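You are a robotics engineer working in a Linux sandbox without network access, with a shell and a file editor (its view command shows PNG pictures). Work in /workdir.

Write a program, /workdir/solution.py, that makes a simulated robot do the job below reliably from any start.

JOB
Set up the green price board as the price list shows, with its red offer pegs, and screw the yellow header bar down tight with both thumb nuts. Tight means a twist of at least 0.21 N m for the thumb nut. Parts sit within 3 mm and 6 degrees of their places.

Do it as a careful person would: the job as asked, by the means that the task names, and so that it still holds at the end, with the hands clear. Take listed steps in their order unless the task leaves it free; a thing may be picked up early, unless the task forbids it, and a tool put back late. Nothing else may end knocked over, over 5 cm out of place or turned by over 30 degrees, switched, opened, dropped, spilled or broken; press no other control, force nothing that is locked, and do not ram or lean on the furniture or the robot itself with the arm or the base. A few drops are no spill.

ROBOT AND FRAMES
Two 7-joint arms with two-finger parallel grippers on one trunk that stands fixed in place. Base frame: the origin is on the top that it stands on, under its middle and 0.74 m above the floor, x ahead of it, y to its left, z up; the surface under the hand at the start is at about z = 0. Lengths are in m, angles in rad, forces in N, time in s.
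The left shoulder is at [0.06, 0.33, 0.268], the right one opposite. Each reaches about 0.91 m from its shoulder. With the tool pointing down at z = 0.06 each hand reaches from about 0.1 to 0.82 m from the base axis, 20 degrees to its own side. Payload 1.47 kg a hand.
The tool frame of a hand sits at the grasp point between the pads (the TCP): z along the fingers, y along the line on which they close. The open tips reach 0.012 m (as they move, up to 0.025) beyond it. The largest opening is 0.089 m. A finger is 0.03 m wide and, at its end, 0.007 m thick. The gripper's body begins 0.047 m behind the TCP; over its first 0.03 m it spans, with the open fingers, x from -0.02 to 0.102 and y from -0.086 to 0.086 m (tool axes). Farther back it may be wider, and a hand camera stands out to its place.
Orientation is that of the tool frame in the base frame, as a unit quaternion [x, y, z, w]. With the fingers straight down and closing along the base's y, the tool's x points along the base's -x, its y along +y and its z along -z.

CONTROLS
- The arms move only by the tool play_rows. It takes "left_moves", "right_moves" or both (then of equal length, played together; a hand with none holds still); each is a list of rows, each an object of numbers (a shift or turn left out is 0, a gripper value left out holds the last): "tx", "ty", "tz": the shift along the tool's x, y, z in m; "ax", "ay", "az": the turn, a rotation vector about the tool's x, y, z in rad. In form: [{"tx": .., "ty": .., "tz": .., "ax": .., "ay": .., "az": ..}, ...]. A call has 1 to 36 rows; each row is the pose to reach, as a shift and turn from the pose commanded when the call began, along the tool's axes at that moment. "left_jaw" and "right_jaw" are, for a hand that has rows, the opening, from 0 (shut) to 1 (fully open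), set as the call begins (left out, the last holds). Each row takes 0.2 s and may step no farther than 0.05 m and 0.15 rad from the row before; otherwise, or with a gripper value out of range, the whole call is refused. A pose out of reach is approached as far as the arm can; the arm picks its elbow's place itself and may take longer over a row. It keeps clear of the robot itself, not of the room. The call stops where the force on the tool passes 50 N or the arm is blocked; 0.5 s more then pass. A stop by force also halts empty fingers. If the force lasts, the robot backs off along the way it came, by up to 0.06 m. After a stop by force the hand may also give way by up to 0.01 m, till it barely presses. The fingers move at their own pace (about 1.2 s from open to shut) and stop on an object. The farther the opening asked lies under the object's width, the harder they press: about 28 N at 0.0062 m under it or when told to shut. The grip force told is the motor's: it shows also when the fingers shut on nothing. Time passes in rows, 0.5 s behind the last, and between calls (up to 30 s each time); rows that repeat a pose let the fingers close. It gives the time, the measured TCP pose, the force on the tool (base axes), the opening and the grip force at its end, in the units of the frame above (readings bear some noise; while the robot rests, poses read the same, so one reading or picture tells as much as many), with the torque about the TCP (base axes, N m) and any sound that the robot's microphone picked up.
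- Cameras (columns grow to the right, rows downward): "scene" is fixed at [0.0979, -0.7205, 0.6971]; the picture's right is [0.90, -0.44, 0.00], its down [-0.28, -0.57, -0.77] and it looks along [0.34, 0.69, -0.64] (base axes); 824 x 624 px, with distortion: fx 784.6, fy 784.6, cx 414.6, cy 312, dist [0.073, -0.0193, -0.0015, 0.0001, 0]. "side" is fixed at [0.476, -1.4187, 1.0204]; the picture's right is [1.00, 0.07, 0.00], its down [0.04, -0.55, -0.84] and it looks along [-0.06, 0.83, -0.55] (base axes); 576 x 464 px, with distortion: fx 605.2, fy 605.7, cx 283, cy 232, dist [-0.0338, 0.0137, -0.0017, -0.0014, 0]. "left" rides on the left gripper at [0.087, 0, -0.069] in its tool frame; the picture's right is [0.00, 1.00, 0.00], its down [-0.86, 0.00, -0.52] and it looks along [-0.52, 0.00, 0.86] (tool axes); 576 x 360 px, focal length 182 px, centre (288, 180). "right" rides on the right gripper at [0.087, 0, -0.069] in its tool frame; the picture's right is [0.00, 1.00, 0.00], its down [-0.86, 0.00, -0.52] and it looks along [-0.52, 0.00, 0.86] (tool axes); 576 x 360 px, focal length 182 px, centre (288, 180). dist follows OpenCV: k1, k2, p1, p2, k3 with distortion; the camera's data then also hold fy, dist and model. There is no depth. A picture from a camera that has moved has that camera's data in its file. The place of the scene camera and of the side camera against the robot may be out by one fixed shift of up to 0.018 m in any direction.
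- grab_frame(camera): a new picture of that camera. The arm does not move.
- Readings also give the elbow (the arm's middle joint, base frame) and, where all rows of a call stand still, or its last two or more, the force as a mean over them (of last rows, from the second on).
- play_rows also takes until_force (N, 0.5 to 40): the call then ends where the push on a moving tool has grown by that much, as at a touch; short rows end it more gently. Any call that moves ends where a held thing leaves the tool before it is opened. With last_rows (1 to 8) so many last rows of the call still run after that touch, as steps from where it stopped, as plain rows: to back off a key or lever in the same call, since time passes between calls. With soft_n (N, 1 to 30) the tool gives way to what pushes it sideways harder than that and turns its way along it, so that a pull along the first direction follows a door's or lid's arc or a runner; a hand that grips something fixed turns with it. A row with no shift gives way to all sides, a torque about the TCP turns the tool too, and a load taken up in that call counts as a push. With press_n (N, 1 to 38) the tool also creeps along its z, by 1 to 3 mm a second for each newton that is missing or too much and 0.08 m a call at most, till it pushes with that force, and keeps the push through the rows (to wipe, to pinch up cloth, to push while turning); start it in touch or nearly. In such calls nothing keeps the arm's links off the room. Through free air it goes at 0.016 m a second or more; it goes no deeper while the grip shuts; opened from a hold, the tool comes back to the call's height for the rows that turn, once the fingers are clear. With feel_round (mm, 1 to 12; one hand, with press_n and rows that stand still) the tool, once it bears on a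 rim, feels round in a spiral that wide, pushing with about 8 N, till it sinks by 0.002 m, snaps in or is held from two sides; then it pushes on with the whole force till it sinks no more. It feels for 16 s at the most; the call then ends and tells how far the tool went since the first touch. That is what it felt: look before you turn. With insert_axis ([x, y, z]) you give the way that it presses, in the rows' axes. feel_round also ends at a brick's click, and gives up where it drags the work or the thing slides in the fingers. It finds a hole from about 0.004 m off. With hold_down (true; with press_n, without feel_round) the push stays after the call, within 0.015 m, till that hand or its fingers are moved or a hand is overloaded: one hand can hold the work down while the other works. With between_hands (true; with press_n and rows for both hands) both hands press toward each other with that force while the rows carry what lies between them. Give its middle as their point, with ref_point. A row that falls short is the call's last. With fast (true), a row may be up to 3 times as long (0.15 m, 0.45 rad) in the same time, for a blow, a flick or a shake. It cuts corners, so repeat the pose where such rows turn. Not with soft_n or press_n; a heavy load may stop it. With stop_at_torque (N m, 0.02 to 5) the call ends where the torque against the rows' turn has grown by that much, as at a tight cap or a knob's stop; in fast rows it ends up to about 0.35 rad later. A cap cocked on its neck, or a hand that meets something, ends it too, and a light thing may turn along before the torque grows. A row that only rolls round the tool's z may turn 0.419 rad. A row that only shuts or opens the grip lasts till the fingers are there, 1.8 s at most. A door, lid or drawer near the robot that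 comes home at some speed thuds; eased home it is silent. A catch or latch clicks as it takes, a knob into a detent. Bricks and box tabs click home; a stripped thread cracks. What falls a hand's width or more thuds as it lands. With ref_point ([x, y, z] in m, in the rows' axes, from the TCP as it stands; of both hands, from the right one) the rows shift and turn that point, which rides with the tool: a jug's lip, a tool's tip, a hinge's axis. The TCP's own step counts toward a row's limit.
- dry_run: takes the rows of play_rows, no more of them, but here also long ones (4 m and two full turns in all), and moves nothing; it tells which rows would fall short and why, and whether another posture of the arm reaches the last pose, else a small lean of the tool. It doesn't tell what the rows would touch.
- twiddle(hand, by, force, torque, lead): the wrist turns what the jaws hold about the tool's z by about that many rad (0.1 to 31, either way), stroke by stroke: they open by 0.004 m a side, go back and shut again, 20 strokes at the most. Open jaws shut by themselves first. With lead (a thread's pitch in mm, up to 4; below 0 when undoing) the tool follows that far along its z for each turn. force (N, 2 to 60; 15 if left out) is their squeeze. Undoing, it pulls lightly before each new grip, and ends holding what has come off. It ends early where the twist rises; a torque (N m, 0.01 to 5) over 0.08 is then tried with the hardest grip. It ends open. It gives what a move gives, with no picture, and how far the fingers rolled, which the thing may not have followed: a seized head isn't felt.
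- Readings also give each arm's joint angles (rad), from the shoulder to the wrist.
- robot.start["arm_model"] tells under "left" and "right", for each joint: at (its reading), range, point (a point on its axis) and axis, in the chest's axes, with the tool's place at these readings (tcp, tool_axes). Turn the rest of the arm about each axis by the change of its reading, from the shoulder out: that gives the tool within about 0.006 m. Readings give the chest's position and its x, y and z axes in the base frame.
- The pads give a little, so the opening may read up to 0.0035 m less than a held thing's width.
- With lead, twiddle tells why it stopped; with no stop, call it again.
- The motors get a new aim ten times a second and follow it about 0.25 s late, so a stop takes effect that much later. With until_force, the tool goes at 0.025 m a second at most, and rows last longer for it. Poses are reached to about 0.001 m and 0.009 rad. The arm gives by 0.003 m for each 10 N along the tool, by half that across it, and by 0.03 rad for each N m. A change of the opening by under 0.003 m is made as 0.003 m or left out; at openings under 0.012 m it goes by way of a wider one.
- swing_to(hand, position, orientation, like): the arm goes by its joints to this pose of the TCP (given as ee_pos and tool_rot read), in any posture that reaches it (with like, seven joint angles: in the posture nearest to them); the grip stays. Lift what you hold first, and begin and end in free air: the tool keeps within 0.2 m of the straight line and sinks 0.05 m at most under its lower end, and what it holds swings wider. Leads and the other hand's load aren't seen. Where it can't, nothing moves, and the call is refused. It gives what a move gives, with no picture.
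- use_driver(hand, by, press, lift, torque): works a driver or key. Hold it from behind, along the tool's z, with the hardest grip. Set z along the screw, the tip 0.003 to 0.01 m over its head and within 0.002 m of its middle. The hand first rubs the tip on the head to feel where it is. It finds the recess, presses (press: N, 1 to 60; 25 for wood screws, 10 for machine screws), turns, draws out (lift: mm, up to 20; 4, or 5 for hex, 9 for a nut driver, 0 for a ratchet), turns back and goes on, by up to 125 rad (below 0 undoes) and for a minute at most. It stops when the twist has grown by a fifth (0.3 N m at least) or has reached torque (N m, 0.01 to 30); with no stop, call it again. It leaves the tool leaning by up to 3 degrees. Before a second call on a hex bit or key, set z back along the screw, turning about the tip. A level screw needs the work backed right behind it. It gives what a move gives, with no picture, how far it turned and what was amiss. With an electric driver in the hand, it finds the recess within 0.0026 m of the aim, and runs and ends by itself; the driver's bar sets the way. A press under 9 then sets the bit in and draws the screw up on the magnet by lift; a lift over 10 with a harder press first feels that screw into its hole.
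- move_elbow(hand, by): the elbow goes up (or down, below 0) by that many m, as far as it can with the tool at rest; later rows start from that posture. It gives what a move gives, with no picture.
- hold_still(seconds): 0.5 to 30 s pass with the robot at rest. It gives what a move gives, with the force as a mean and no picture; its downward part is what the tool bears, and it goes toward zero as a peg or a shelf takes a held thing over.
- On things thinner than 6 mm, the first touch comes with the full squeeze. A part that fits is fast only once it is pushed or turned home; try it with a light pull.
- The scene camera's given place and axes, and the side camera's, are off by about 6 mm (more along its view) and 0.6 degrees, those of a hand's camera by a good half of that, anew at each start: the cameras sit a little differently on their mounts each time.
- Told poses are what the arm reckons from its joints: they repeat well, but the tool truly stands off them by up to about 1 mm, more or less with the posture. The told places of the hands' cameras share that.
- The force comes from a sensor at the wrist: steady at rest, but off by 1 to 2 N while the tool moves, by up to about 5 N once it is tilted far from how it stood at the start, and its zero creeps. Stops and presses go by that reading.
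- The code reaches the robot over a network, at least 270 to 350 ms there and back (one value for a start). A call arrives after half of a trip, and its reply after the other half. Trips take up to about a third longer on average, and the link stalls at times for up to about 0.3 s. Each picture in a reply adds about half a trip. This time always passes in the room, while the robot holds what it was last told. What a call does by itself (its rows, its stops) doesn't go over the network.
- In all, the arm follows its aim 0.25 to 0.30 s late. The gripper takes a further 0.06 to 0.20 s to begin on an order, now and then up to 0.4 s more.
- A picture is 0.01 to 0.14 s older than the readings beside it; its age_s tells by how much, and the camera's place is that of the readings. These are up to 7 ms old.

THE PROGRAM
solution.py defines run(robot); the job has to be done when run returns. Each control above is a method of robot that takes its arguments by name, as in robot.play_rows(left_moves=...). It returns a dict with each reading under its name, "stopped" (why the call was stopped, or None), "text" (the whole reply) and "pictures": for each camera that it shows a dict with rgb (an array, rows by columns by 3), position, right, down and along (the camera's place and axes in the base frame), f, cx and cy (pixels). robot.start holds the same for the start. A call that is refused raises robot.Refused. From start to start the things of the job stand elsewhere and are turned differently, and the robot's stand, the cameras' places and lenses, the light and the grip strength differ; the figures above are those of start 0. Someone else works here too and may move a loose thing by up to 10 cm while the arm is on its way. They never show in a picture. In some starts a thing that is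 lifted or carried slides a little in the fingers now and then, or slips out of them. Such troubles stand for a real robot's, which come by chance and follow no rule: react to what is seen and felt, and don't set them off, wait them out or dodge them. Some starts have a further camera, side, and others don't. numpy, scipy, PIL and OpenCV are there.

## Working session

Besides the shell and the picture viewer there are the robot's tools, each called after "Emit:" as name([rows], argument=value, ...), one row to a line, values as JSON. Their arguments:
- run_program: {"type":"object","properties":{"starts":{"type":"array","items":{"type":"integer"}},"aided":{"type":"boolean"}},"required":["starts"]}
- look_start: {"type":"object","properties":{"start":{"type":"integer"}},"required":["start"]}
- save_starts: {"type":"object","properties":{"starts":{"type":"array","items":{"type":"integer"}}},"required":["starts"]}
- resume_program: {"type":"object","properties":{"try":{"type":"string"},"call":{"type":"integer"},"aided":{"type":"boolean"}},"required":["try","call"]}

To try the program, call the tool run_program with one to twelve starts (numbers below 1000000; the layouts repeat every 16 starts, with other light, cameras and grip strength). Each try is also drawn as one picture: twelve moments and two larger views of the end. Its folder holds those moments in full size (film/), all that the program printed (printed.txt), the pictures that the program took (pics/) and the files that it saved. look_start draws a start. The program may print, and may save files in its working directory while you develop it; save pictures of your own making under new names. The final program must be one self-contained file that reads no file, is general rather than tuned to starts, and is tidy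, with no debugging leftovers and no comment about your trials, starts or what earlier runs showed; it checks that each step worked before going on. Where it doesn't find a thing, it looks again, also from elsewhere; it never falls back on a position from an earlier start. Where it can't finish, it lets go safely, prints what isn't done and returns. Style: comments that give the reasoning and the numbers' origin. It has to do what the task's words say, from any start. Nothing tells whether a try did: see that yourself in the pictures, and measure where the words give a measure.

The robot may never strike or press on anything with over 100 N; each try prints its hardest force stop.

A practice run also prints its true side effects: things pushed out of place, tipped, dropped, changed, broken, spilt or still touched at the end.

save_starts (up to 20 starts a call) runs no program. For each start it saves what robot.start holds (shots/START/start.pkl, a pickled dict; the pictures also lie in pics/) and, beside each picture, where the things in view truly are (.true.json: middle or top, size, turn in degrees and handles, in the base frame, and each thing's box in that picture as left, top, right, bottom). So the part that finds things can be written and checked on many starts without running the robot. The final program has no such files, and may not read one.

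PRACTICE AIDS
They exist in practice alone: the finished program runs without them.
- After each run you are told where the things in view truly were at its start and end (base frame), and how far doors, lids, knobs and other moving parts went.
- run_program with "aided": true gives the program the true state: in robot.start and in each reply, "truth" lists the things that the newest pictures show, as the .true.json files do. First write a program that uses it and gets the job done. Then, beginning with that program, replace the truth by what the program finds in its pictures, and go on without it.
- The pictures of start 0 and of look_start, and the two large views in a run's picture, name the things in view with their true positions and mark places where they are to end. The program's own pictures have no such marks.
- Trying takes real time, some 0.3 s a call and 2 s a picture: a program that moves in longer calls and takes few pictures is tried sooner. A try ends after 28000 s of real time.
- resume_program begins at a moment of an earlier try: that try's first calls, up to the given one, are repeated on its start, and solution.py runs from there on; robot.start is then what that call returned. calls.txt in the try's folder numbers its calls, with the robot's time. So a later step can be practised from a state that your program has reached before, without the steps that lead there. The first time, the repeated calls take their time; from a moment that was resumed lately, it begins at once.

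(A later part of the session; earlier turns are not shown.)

```bash
cd /workdir && ls && wc -l src/* && cat dev/build.py dev/tail.py && ls exp runs | head -100
```

```text
dev
exp
pics
runs
shots
solution.py
src
start0
view
   107 src/10_geometry.py
   197 src/20_things.py
   208 src/30_view.py
    91 src/35_prints.py
   153 src/40_find.py
   170 src/45_fallen.py
   202 src/50_arm.py
   191 src/60_room.py
   354 src/70_hands.py
   405 src/80_job.py
  2078 total
import glob,sys
s=''.join(open(f).read() for f in sorted(glob.glob('/workdir/src/*.py')))
if 'final' in sys.argv: s=''.join(l for l in s.splitlines(True) if '#DBG' not in l)
else:
    for a in sys.argv[1:]: s+='\n\n'+open(a).read()
    s+=open('/workdir/dev/tail.py').read()
open('/workdir/solution.py','w').write(s); compile(s,'solution.py','exec'); print(len(s.splitlines()),'lines')


import pickle as _pickle, time as _time, traceback as _tb
np.set_printoptions(suppress=True, linewidth=200, precision=1)
DEBUG = None
_LOG = open('log.txt', 'w'); _PICS = []
def log(*a): print(*a, file=_LOG, flush=True)
def xyz(T): return str(np.r_[T[:3, 3] * 1000, np.degrees(yaw_of(T))].round(1).tolist())
def keep(job, arm, view):
    _PICS.append(dict(cam=arm.side, tool=view.tool, opening=view.opening, mount=arm.mount, board=job.room.board, sheet=job.room.sheet,
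                      held=arm.held and (arm.held.label, arm.held.pose), tag='', mounted=[(t.label, t.pose) for t in job.room.mounted], loose=[(t.label, t.pose) for t in job.room.loose], rgb=view.rgb.astype(np.uint8), f=view.focal, cx=view.centre[0]+.5, cy=view.centre[1]+.5))
    _LOG.write('#%d' % (len(_PICS) - 1))
_run = run
class _Over(BaseException): pass
class _Guard:
    """Dev only: a hard budget of real time, and optional injected slips."""
    def __init__(s, robot): s._r, s._t = robot, _time.time()
    def __getattr__(s, n):
        f = getattr(s._r, n)
        if n in ('play_rows', 'grab_frame', 'dry_run'):
            if _time.time() - s._t > globals().get('BUDGET', 2100): raise _Over('budget')
            if n == 'play_rows' and 'inject' in globals(): return lambda **k: inject(s._r, k)
        return f
def run(robot):
    t = _time.time()
    try: _run(_Guard(robot))
    except _Over: log('OVER BUDGET'); print('OVER BUDGET')
    except Exception: log(_tb.format_exc()); print('EXC', _tb.format_exc()[-300:])
    finally:
        log('real %.0f cpu %.0f' % (_time.time() - t, _time.process_time())); _pickle.dump(_PICS, open('pics.pkl', 'wb'))
exp:
drops.py
gather.py
settle.py
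window.py

runs:
002_start8
003_start8
004_start11
005_start8
006_start24
006_start8
007_start8
008_start8
009_start8
010_start8
011_start8
012_start8
013_start8
014_start8
015_start8
016_start8
017_start0
017_start1
017_start10
017_start3
018_start8
019_start8
020_start8
021_start8
022_start8
023_start5
023_start8
024_start21
024_start40
025_start16
025_start18
025_start21
025_start23
026_start17
026_start18
026_start19
026_start20
026_start22
026_start25
026_start26
026_start27
027_start48
027_start49
027_start50
027_start51
027_start52
027_start53
027_start54
027_start55
028_start52
```

```bash
cd /workdir && cat src/10_geometry.py src/20_things.py src/30_view.py
```

```text
import itertools
from collections import namedtuple

import cv2
import numpy as np
from scipy import ndimage
from scipy.linalg import block_diag
from scipy.spatial.transform import Rotation

MM = 0.001
inv = np.linalg.inv


class Trouble(Exception):
    """A step did not work out."""


class BoardTrouble(Trouble):
    """The board, or what is on it, is not as it was last seen."""


class Blocked(Trouble):
    """An arm has met something on its way, and has backed off."""


class Slipped(Trouble):
    """A part has left the fingers, at the pose that it bears."""

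    def __init__(self, thing):
        super().__init__(f"the {thing.label} slipped out of the fingers")
        self.thing = thing


# --------------------------------------------------------------------------------------
# Poses are 4 x 4 matrices. A thing's own frame has its origin in the middle of its foot,
# x along the way its print reads, y toward the top of the print, and z up.
# --------------------------------------------------------------------------------------

def frame(position=(0, 0, 0), turn=(0, 0, 0)):
    pose = np.eye(4)
    pose[:3, :3] = Rotation.from_rotvec(turn).as_matrix()
    pose[:3, 3] = position
    return pose


def from_axes(position, axes):
    return frame(position, Rotation.from_matrix(np.transpose(axes)).as_rotvec())


def flat(x, y, z=0.0, yaw=0.0):
    return frame((x, y, z), (0, 0, yaw))


def tool_pose(x, y, z, yaw, tilt=0.0):
    """Fingers down, the camera looking along yaw; tilt below 0 lifts its gaze."""
    return flat(x, y, z, yaw) @ np.diag([-1.0, 1, -1, 1]) @ frame(turn=(0, tilt, 0))


def lifted(pose, height):
    return frame((0, 0, height)) @ pose


def place(pose, points):
    return np.asarray(points) @ pose[:3, :3].T + pose[:3, 3]


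def turn_of(pose):
    return Rotation.from_matrix(pose[..., :3, :3]).as_rotvec()


def yaw_of(pose):
    return np.arctan2(-pose[0, 1], pose[1, 1])


def wrap(angle):
    return (angle + np.pi) % (2 * np.pi) - np.pi


def length(vectors):
    return np.linalg.norm(vectors, axis=-1)


def unit(vectors):
    return vectors / np.maximum(length(vectors), 1e-12)[..., None]


def gap(a, b):
    """Distance and angle between two poses."""
    step = inv(a) @ b
    return length(step[:3, 3]), length(turn_of(step))


def line(a, b, step=0.02):
    """Poses on the straight way from a to b, without a."""
    move = inv(a) @ b
    distance, angle = gap(a, b)
    count = int(max(distance / step, angle / 0.14)) + 1
    return np.array([a @ frame(move[:3, 3] * t, turn_of(move) * t)
                     for t in np.arange(1, count + 1) / count])


def grid(*axes):
    return np.stack(np.meshgrid(*axes, indexing="ij"), -1)


def box_corners(xs, ys, zs):
    return grid(xs, ys, zs).reshape(-1, 3)


# --------------------------------------------------------------------------------------
# The things of the job. Sizes come from fitting these shapes to close pictures of them.
# --------------------------------------------------------------------------------------

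UP = np.array([0.0, 0.0, 1.0])


def oblong(x, y, z, width, depth):
    return np.array([(x + a * width / 2, y + b * depth / 2, z)
                     for a, b in ((-1, -1), (1, -1), (1, 1), (-1, 1))])


def circle(x, y, z, radius, count=24):
    angles = np.arange(count) * 2 * np.pi / count
    return np.stack([x + radius * np.cos(angles), y + radius * np.sin(angles), np.full(count, z)], 1)


def rim(corners, normal=UP):
    """Edges (start, end, normal on either side, smooth) of a figure on a level face."""
    return [(a, b, normal, normal, False) for a, b in zip(corners, np.roll(corners, -1, 0))]


def prism(foot, top, smooth=False):
    """Edges of a prism; the upright ones of a smooth prism show only where it turns away."""
    lid = unit(np.cross(top[1] - top[0], top[2] - top[1]))
    sides = unit(np.cross(np.roll(foot, -1, 0) - foot, UP))
    edges = []
    for i in range(len(foot)):
        edges += [(top[i - 1], top[i], lid, sides[i - 1], False),
                  (foot[i - 1], foot[i], -UP, sides[i - 1], False),
                  (foot[i], top[i], sides[i - 1], sides[i], smooth)]
    return edges


class Shape:
    """A size in mm, and points spread along the edges that a picture can show."""

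    def __init__(self, size, edges, spacing=2.0):
        self.size, self.edges = np.array(size) * MM, edges
        rows = []
        for a, b, one, other, smooth in edges:
            count = max(1, int(length(b - a) / spacing))
            rows += [np.r_[(a + t * (b - a)) * MM, unit(b - a), one, other, smooth]
                     for t in (np.arange(count) + 1) / (count + 1)]
        self.points, self.along, self.one, self.other, smooth = np.split(np.array(rows), [3, 6, 9, 12], 1)
        self.smooth = smooth[:, 0] > 0
        self.middle = UP * self.size[2] / 2

    def showing(self, eye, silhouette=False):
        one, other = (((eye - self.points) * normal).sum(1) > 0 for normal in (self.one, self.other))
        return np.where(self.smooth | silhouette, one != other, one | other)


class Knob(Shape):
    """A round head on a thinner stem, which the head hides from above."""

    def __init__(self, width, top_width, height, stem_width, stem_height, marks=()):
        self.radius, self.neck = width / 2 * MM, stem_height * MM
        head = prism(circle(0, 0, stem_height, width / 2), circle(0, 0, height, top_width / 2), True)
        stem = prism(*(circle(0, 0, z, stem_width / 2, 12) for z in (0, stem_height)), True)
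        super().__init__((width, width, height), head + stem[1::3] + stem[2::3] + list(marks))

    def showing(self, eye, silhouette=False):
        rays, below = eye - self.points, self.neck - self.points[:, 2]
        crossing = self.points + rays * (below / np.maximum(rays[:, 2], 1e-6))[:, None]
        return super().showing(eye, silhouette) & ((below < 1e-6) | (length(crossing[:, :2]) > self.radius))


def wedge(width):
    foot = oblong(0, 0, 0, width, 30)
    return Shape((width, 30, 32), prism(foot, foot + np.outer([20, 20, 32, 32], UP)))


ROWS, NAME_X, DIGIT_X, PEG_X = (22, -30, -82), -62, (-12, 19, 50), 83
STUDS = ((-80, 87), (80, 87))
BOARD_TOP, POCKET_FLOOR, STUD_TOP = 18 * MM, 11 * MM, 45 * MM
POCKETS = [oblong(x, y, 18, width, depth) for y in ROWS for x, width, depth in
           [(NAME_X, 57.3, 31.2), (PEG_X, 13, 13)] + [(x, 27.3, 31.2) for x in DIGIT_X]]
BOARD = Shape((200, 218, 18), prism(oblong(0, 0, 0, 200, 218), oblong(0, 0, 18, 200, 218))
              + sum(map(rim, POCKETS), []), spacing=4)
STUD = Shape((8, 8, 27), prism(circle(0, 0, 10, 4), circle(0, 0, 26, 4), True))
NUMBER, NAME = wedge(26), wedge(56)
PEG = Knob(18.7, 18, 24, 11.2, 8)
NUT = Knob(27.4, 27.4, 16, 15.4, 4.6, rim(circle(0, 0, 16, 4.2, 12)) + rim(circle(0, 0, 0, 4.2, 12), -UP))
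BAR = Shape((196, 30, 12), prism(oblong(0, 0, 0, 196, 30), oblong(0, 0, 12, 196, 30))
            + sum((rim(circle(x, 0, 12, 4.6, 16)) + rim(circle(x, 0, 0, 4.6, 16), -UP) for x, _ in STUDS), []), spacing=3)

# The upper faces alone: all that shows of a part among others on the board.
LIDS = {shape: Shape(shape.size / MM, [edge for edge in shape.edges if edge[2][2] > 0.9])
        for shape in (NUMBER, NAME, PEG, NUT, BAR)}

SLOPE = frame((0, 0, 26 * MM), (np.arctan2(12, 30), 0, 0))  # a block's printed face


def rests(shape):
    """The ways in which a part can lie on the table, upright first."""
    quarter = np.pi / 2
    if isinstance(shape, Knob):
        turns = [(0, 0, 0), (0, 2 * quarter, 0), (0, quarter, 0)]
    elif shape is BAR:
        turns = [(0, 0, 0), (2 * quarter, 0, 0), (quarter, 0, 0)]
    else:
        turns = [(0, 0, 0), (2 * quarter - turn_of(SLOPE)[0], 0, 0), *circle(0, 0, 0, quarter, 4)]
    for turn in turns:
        points = place(frame(turn=turn), shape.points)
        yield frame(-np.r_[(points.min(0) + points.max(0))[:2] / 2, points[:, 2].min()], turn)


# The price list leans back by 30 degrees. On its sheet, x runs to the right from the middle
# and y up from the foot; the picture of the board has three rows of tiles and a header.
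LEAN = frame(turn=(np.radians(60), 0, 0))
LIST_ROWS, LIST_NAME_X, LIST_DIGIT_X, LIST_PEG_X = (161, 101.8, 42.6), -142, (-85.2, -50, -14.8), 22.5
LIST_PANEL, LIST_HEADER = oblong(-71.5, 135.5, 0, 227, 247), oblong(-71.5, 232.5, 0, 220, 35)
LIST_TILES = [oblong(x, y, 0, width, 41.5) for y in LIST_ROWS for x, width in
              [(LIST_NAME_X, 64)] + [(x, 31.3) for x in LIST_DIGIT_X]]
SHEET = Shape((420, 302, 4), sum(map(rim, LIST_TILES + [LIST_PANEL]), []), spacing=6)

# The list stands on a plate 0.2 m deep at the table's far edge, and behind that is the wall.
WALL_BEHIND_LIST = 0.21

# A box that takes up room: the pose of its middle, and half its size.
Box = namedtuple("Box", "pose half")


class Thing:
    """A part; score tells how well it matched a picture, and seen_from how far off that was taken."""

    def __init__(self, label, shape, pose, score=0.0, seen_from=0.0):
        self.label, self.shape, self.pose, self.score, self.seen_from = label, shape, pose, score, seen_from

    def box(self):
        return Box(self.pose @ frame(self.shape.middle), self.shape.size / 2)

    def middle(self):
        return self.box().pose[:3, 3]

    def carried(self, pose):
        """The same part, in the frame in which its own frame has that pose."""
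        return Thing(self.label, self.shape, pose @ self.pose)

    def stands(self):
        """Upright on the table, as all parts are at the start."""
        return self.pose[2, 2] > 0.99 and abs(self.pose[2, 3]) < 3 * MM

    def overlaps(self, other):
        return min(distance_to(self.box(), other.middle()), distance_to(other.box(), self.middle())) < 6 * MM


def sheet_box(sheet):
    return Box(sheet @ frame((0, SHEET.size[1] / 2, -SHEET.size[2] / 2)), SHEET.size / 2)


def distance_to(box, points):
    """Distance of points from a box; below 0 inside it."""
    beyond = np.abs(place(inv(box.pose), points)) - box.half
    return length(np.maximum(beyond, 0)) + np.minimum(beyond.max(-1), 0)


def hull_of(box, margin=0.0):
    return place(box.pose, box_corners(*np.outer(box.half + margin, (-1, 1))))


# --------------------------------------------------------------------------------------
# The hand, in the tool's frame, as measured in pictures taken by the other hand
# --------------------------------------------------------------------------------------

FULL_OPENING = 0.089


def tip_reach(opening):
    """The fingers swing on 55 mm links: their tips reach 25 mm beyond the TCP, and 12 mm when open."""
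    return np.sqrt(0.055 ** 2 - (opening / 2 - 0.009) ** 2) - 0.0299


def finger_boxes(opening):
    """Tip, shank and knuckle of both fingers, each as its ranges in x, y and z."""
    tip, pad = tip_reach(opening), opening / 2
    parts = [(0.015, 0.0, 0.007, 0.0, 0.009), (0.015, 0.0, 0.013, 0.009, 0.045),
             (0.013, 0.0, 0.030, 0.045, 0.060), (0.008, 0.0, 0.050, 0.058, 0.095)]
    return [((-x, x), (side * (pad + inner), side * (pad + outer)), (tip - low, tip - high))
            for side in (-1, 1) for x, inner, outer, low, high in parts]


def hand_points(opening):
    """Points on the fingers, the body, the camera and the box opposite to it."""
    points = []
    for index, (xs, ys, zs) in enumerate(finger_boxes(opening)):
        across, up = ((11, 2), (11, 4), (3, 2), (2, 3))[index % 4]
        points.append(box_corners(np.linspace(*xs, across), ys, np.linspace(*zs, up)))
    points += [box_corners((-0.02, 0.02), (-0.04, 0, 0.04), [-0.047]),
               box_corners((-0.034, 0.034), (-0.052, 0, 0.052), (-0.062, -0.11)),
               box_corners((0.074, 0.09), (-0.014, 0.014), [-0.06]),
               box_corners([0.106], (-0.014, 0.014), (-0.075, -0.1)),
               box_corners([-0.06], (-0.017, 0.017), (-0.08, -0.13))]
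    return np.vstack(points)


# --------------------------------------------------------------------------------------
# Pictures, and fitting shapes to their edges
# --------------------------------------------------------------------------------------

class View:
    """A picture from a hand camera."""

    def __init__(self, picture, tool, opening, mount):
        self.rgb = picture["rgb"].astype(np.float32)
        self.grey = self.rgb @ np.float32([0.35, 0.5, 0.15])
        self.focal, self.centre = picture["f"], np.array([picture["cx"], picture["cy"]]) - 0.5
        # Hues that run from about -1 to 1 whatever the brightness.
        r, g, b = np.moveaxis(cv2.GaussianBlur(self.rgb, (0, 0), 0.8), 2, 0)
        self.green = np.clip(((g - r) / (g + r + 12) - 0.05) / 0.06, -1, 1)
        self.red, self.yellow = (r - np.maximum(g, b)) / (r + 20), (np.minimum(r, g) - b) / (g + 20)
        self.tint = np.log(np.dstack([r + 6, g + 6]) / np.dstack([g + 6, b + 6]))
        self.tool, self.opening, self.blurs = tool, opening, {}
        self.seat(mount)

    def seat(self, mount):
        """Put the camera at its pose on the tool, and mark the pixels that the hand itself covers."""
        self.camera = self.tool @ mount
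        self.eye = self.camera[:3, 3]
        self.hand = np.zeros(self.grey.shape, np.uint8)
        body = ((-0.034, 0.034), (-0.055, 0.055), (-0.048, -0.062))
        for ranges in finger_boxes(self.opening) + [body]:
            self.paint(self.hand, place(self.tool, box_corners(*ranges)))
        self.hand = cv2.dilate(self.hand, np.ones((7, 7), np.uint8))

    def project(self, points):
        seen = place(inv(self.camera), points)
        uv = seen[..., :2] / np.maximum(seen[..., 2:], 1e-4) * self.focal + self.centre
        return np.clip(uv, -3e4, 3e4).astype(np.float32)

    def paint(self, mask, corners, value=1):
        """Fill in the picture of a convex body, cut off where it runs behind the camera."""
        depth = place(inv(self.camera), corners)[:, 2] - 0.015
        points = list(corners[depth > 0])
        for i, j in zip(*np.nonzero((depth[:, None] > 0) & (depth[None] < 0))):
            points.append(corners[i] + (corners[j] - corners[i]) * depth[i] / (depth[i] - depth[j]))
        if points:
            cv2.fillConvexPoly(mask, cv2.convexHull(self.project(points).round().astype(np.int32)), value)

    def open_pixels(self, boxes=()):
        """1 where neither the hand nor one of the boxes is in the way."""
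        mask = 1 - self.hand
        for box in boxes:
            self.paint(mask, hull_of(box, 2 * MM), 0)
        return cv2.copyMakeBorder(mask[3:-3, 3:-3], 3, 3, 3, 3, cv2.BORDER_CONSTANT, value=0)

    def sample(self, image, points, how=cv2.INTER_LINEAR):
        return pixels(image, self.project(points), how)

    def smooth(self, cell, point):
        """The grey picture, blurred to suit samples that lie a cell apart near the point."""
        sigma = max(0.25, round(1.6 * cell * self.focal / length(point - self.eye)) / 4)
        if sigma not in self.blurs:
            self.blurs[sigma] = cv2.GaussianBlur(self.grey, (0, 0), sigma)
        return self.blurs[sigma]


def pixels(image, uv, how=cv2.INTER_LINEAR):
    """Values of an image at any array of places; 0 outside of it."""
    count = uv.size // 2
    sheet = np.zeros((count // 1024 + 1, 1024, 2), np.float32)
    sheet.reshape(-1, 2)[:count] = uv.reshape(-1, 2)
    values = cv2.remap(image, sheet, None, how)
    return values.reshape(-1, *image.shape[2:])[:count].reshape(uv.shape[:-1] + image.shape[2:])


def nearest_edges(view, image, points, along, reach):
    """For points on a shape's edges: the best colour step within reach (px) across each edge."""
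    uv = view.project(points)
    tangent = unit(view.project(points + MM * along) - uv)
    normal = tangent[:, ::-1] * (1, -1)
    offsets = np.arange(-reach - 1, reach + 1.01, 0.25)
    spots = uv[:, None] + normal[:, None] * offsets[:, None]
    profile = sum(pixels(image, spots + shift * tangent[:, None], cv2.INTER_CUBIC) for shift in (-1, 0, 1)) / 3
    step = length(profile[:, 4:] - profile[:, :-4])
    before, here, after, offsets = step[:, :-2], step[:, 1:-1], step[:, 2:], offsets[3:-3]
    merit = np.where((here >= before) & (here > after), here * np.exp(-0.5 * (offsets / reach) ** 2), 0)
    best = np.arange(len(uv)), merit.argmax(1)
    between = (before - after)[best] / np.minimum((before - 2 * here + after)[best], -1e-6)
    shift = offsets[best[1]] + 0.125 * np.clip(between, -1, 1)
    return uv + normal * shift[:, None], normal, np.where(merit[best] > 0, here[best], 0)


Fit = namedtuple("Fit", "pose support count correction")

# How far a fit may be expected to move: shifts (m) and turns (rad) along the base's axes.
ON_TABLE = (0.01, 0.01, 1e-6, 1e-6, 1e-6, 0.1)
ANY_WAY = (0.005,) * 3 + (0.15,) * 3
FIXED = (1e-6,) * 6


def fit(views, masks, shape, pose, freedom, reaches, mount=FIXED, axes=np.eye(3)):
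    """Move a shape, and the camera on its mount if that is set free, onto the pictures' edges.

    The search narrows through the reaches (px); while they are wide it goes by the
    silhouette alone, which is hard to mistake. support is the share of edges found in place.
    """
    basis = block_diag(*[pose[:3, :3].T @ axes] * 2, np.eye(6))
    stiffness = basis / np.r_[freedom, mount] ** 2 @ basis.T
    moved, correction = np.zeros(12), np.eye(4)
    cameras = [view.camera for view in views]
    for reach in reaches:
        found, count = [], 0
        for view, mask, camera in zip(views, masks, cameras):
            view.camera = camera @ correction
            eye = place(inv(pose), view.camera[:3, 3])
            use = shape.showing(eye, reach > 4) & (view.sample(mask, place(pose, shape.points), 0) > 0)
            if use.any():
                points = shape.points[use]
                image = 50 * view.green[..., None] if shape is BOARD and reach > 4 else view.rgb
                uv, normal, strength = nearest_edges(view, image, place(pose, points),
                                                     shape.along[use] @ pose[:3, :3].T, reach)
                # Grain makes steps of about 3 grey levels.
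                good = strength > 4
                found.append((view, camera, points[good], uv[good], normal[good]))
                count += use.sum()
            view.camera = camera
        if count < 8:
            return Fit(pose, 0.0, count, correction)
        for _ in range(3):
            misses, rates = [], []
            for view, camera, points, uv, normal in found:
                to_camera = inv(camera @ correction) @ pose
                seen = place(to_camera, points)
                slope = seen[:, :2] / seen[:, 2:]
                misses.append(((uv - slope * view.focal - view.centre) * normal).sum(1))
                pull = np.c_[normal, -(slope * normal).sum(1)] * view.focal / seen[:, 2:]
                own = pull @ to_camera[:3, :3]
                rates.append(np.hstack([own, np.cross(points, own), -pull, -np.cross(seen, pull)]))
            miss, rate = np.concatenate(misses), np.vstack(rates)
            spread = max(0.4, reach / 3)
            weight = 1 / (spread ** 2 + miss ** 2)
            step = np.linalg.solve((rate.T * weight) @ rate + stiffness, (rate.T * weight) @ miss - stiffness @ moved)
            moved += step
            pose = pose @ frame(step[:3], step[3:6])
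            correction = correction @ frame(step[6:9], step[9:])
    return Fit(pose, (np.abs(miss) < 0.7).sum() / count, count, correction)


# --------------------------------------------------------------------------------------
# Finding the price list and the board, the two green things
# --------------------------------------------------------------------------------------

def search_green(views, masks, points, weights, ranges, steps):
    """The x, y and yaw at which the points with a weight above 0 fall on green and the others don't."""
    maps = [view.green * mask for view, mask in zip(views, masks)]
    steps = np.array(steps)
    for _ in range(4):
        trials = grid(*[np.arange(low, high, step) for (low, high), step in zip(ranges, steps)])
        scores = np.zeros(trials.shape[:3])
        for k, yaw in enumerate(trials[0, 0, :, 2]):
            spots = (trials[:, :, k] * (1, 1, 0))[:, :, None] + place(flat(0, 0, 0, yaw), points)
            scores[:, :, k] = sum(view.sample(green, spots, 0) for view, green in zip(views, maps)) @ weights
        x, y, yaw = best = trials[np.unravel_index(scores.argmax(), scores.shape)]
        ranges, steps = np.c_[best - 2 * steps, best + 2.1 * steps], steps / 2
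    return flat(x, y, 0, yaw), scores.max()


def within(corners, points):
    return ((points >= corners.min(0)) & (points <= corners.max(0)))[:, :2].all(1)


def find_sheet(views, board):
    """The price list's sheet, anywhere on the table in front and facing the robot; or None."""
    points = box_corners(np.linspace(-200, 100, 18), np.linspace(20, 280, 14), [0.0])
    green = within(LIST_PANEL, points) & ~np.any([within(tile, points) for tile in LIST_TILES + [LIST_HEADER]], 0)
    weights = np.where(green, 1 / green.sum(), -1 / (~green).sum())
    masks = [view.open_pixels([Thing("board", BOARD, board).box()]) for view in views]
    foot, score = search_green(views, masks, place(LEAN, points * MM), weights,
                               [(0.3, 0.8), (-0.4, 0.45), (-2.2, -0.9)], (0.014, 0.014, 0.1))
    return foot @ LEAN if score > 1 else None


def fit_sheet(views, rough):
    """The tiles lie 4 mm apart, so a fit that starts that far off takes one edge for the next."""
    masks = [view.open_pixels() for view in views]
    fits = [fit(views, masks, SHEET, rough @ frame((x * MM, 0, 0)), (0.01, 0.01, 0.002, 0.005, 0.005, 0.05),
                (4, 4, 3, 2, 1.2))
            for x in (-5, 0, 5)]
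    return max(fits, key=lambda each: each.support).pose


def find_board(views):
    """The board's place, up to a half turn; or None."""
    corners = oblong(0, 0, 18, 200, 218)
    points, weights = [], []
    # Points at several distances inside and outside of the outline guide wide and fine steps alike.
    for a, b in zip(corners, np.roll(corners, -1, 0)):
        for t, inward in zip(np.linspace(0.05, 0.95, 20), itertools.cycle((2, -16, 8, -4, 25, -2, 16, -8, 4, -25))):
            points.append(a + t * (b - a) + inward * unit(np.cross(UP, b - a)))
            weights.append(np.sign(inward) / 40)
    pose, score = search_green(views, [view.open_pixels() for view in views], np.array(points) * MM,
                               weights, [(0.1, 0.65), (-0.4, 0.45), (0, np.pi)], (0.014, 0.014, 0.13))
    return pose if score > 1 else None


def fit_board(views, rough, blockers, mount=FIXED):
    """Of the ways round that the board may lie, the one whose pockets match."""
    masks = [view.open_pixels(blockers) for view in views]
    fits = [fit(views, masks, BOARD, rough @ flat(0, 0, 0, turn), ON_TABLE, (14, 8, 5, 3, 2, 1.2), mount)
            for turn in (0, np.pi)]
    return max(fits, key=lambda each: each.support)
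```

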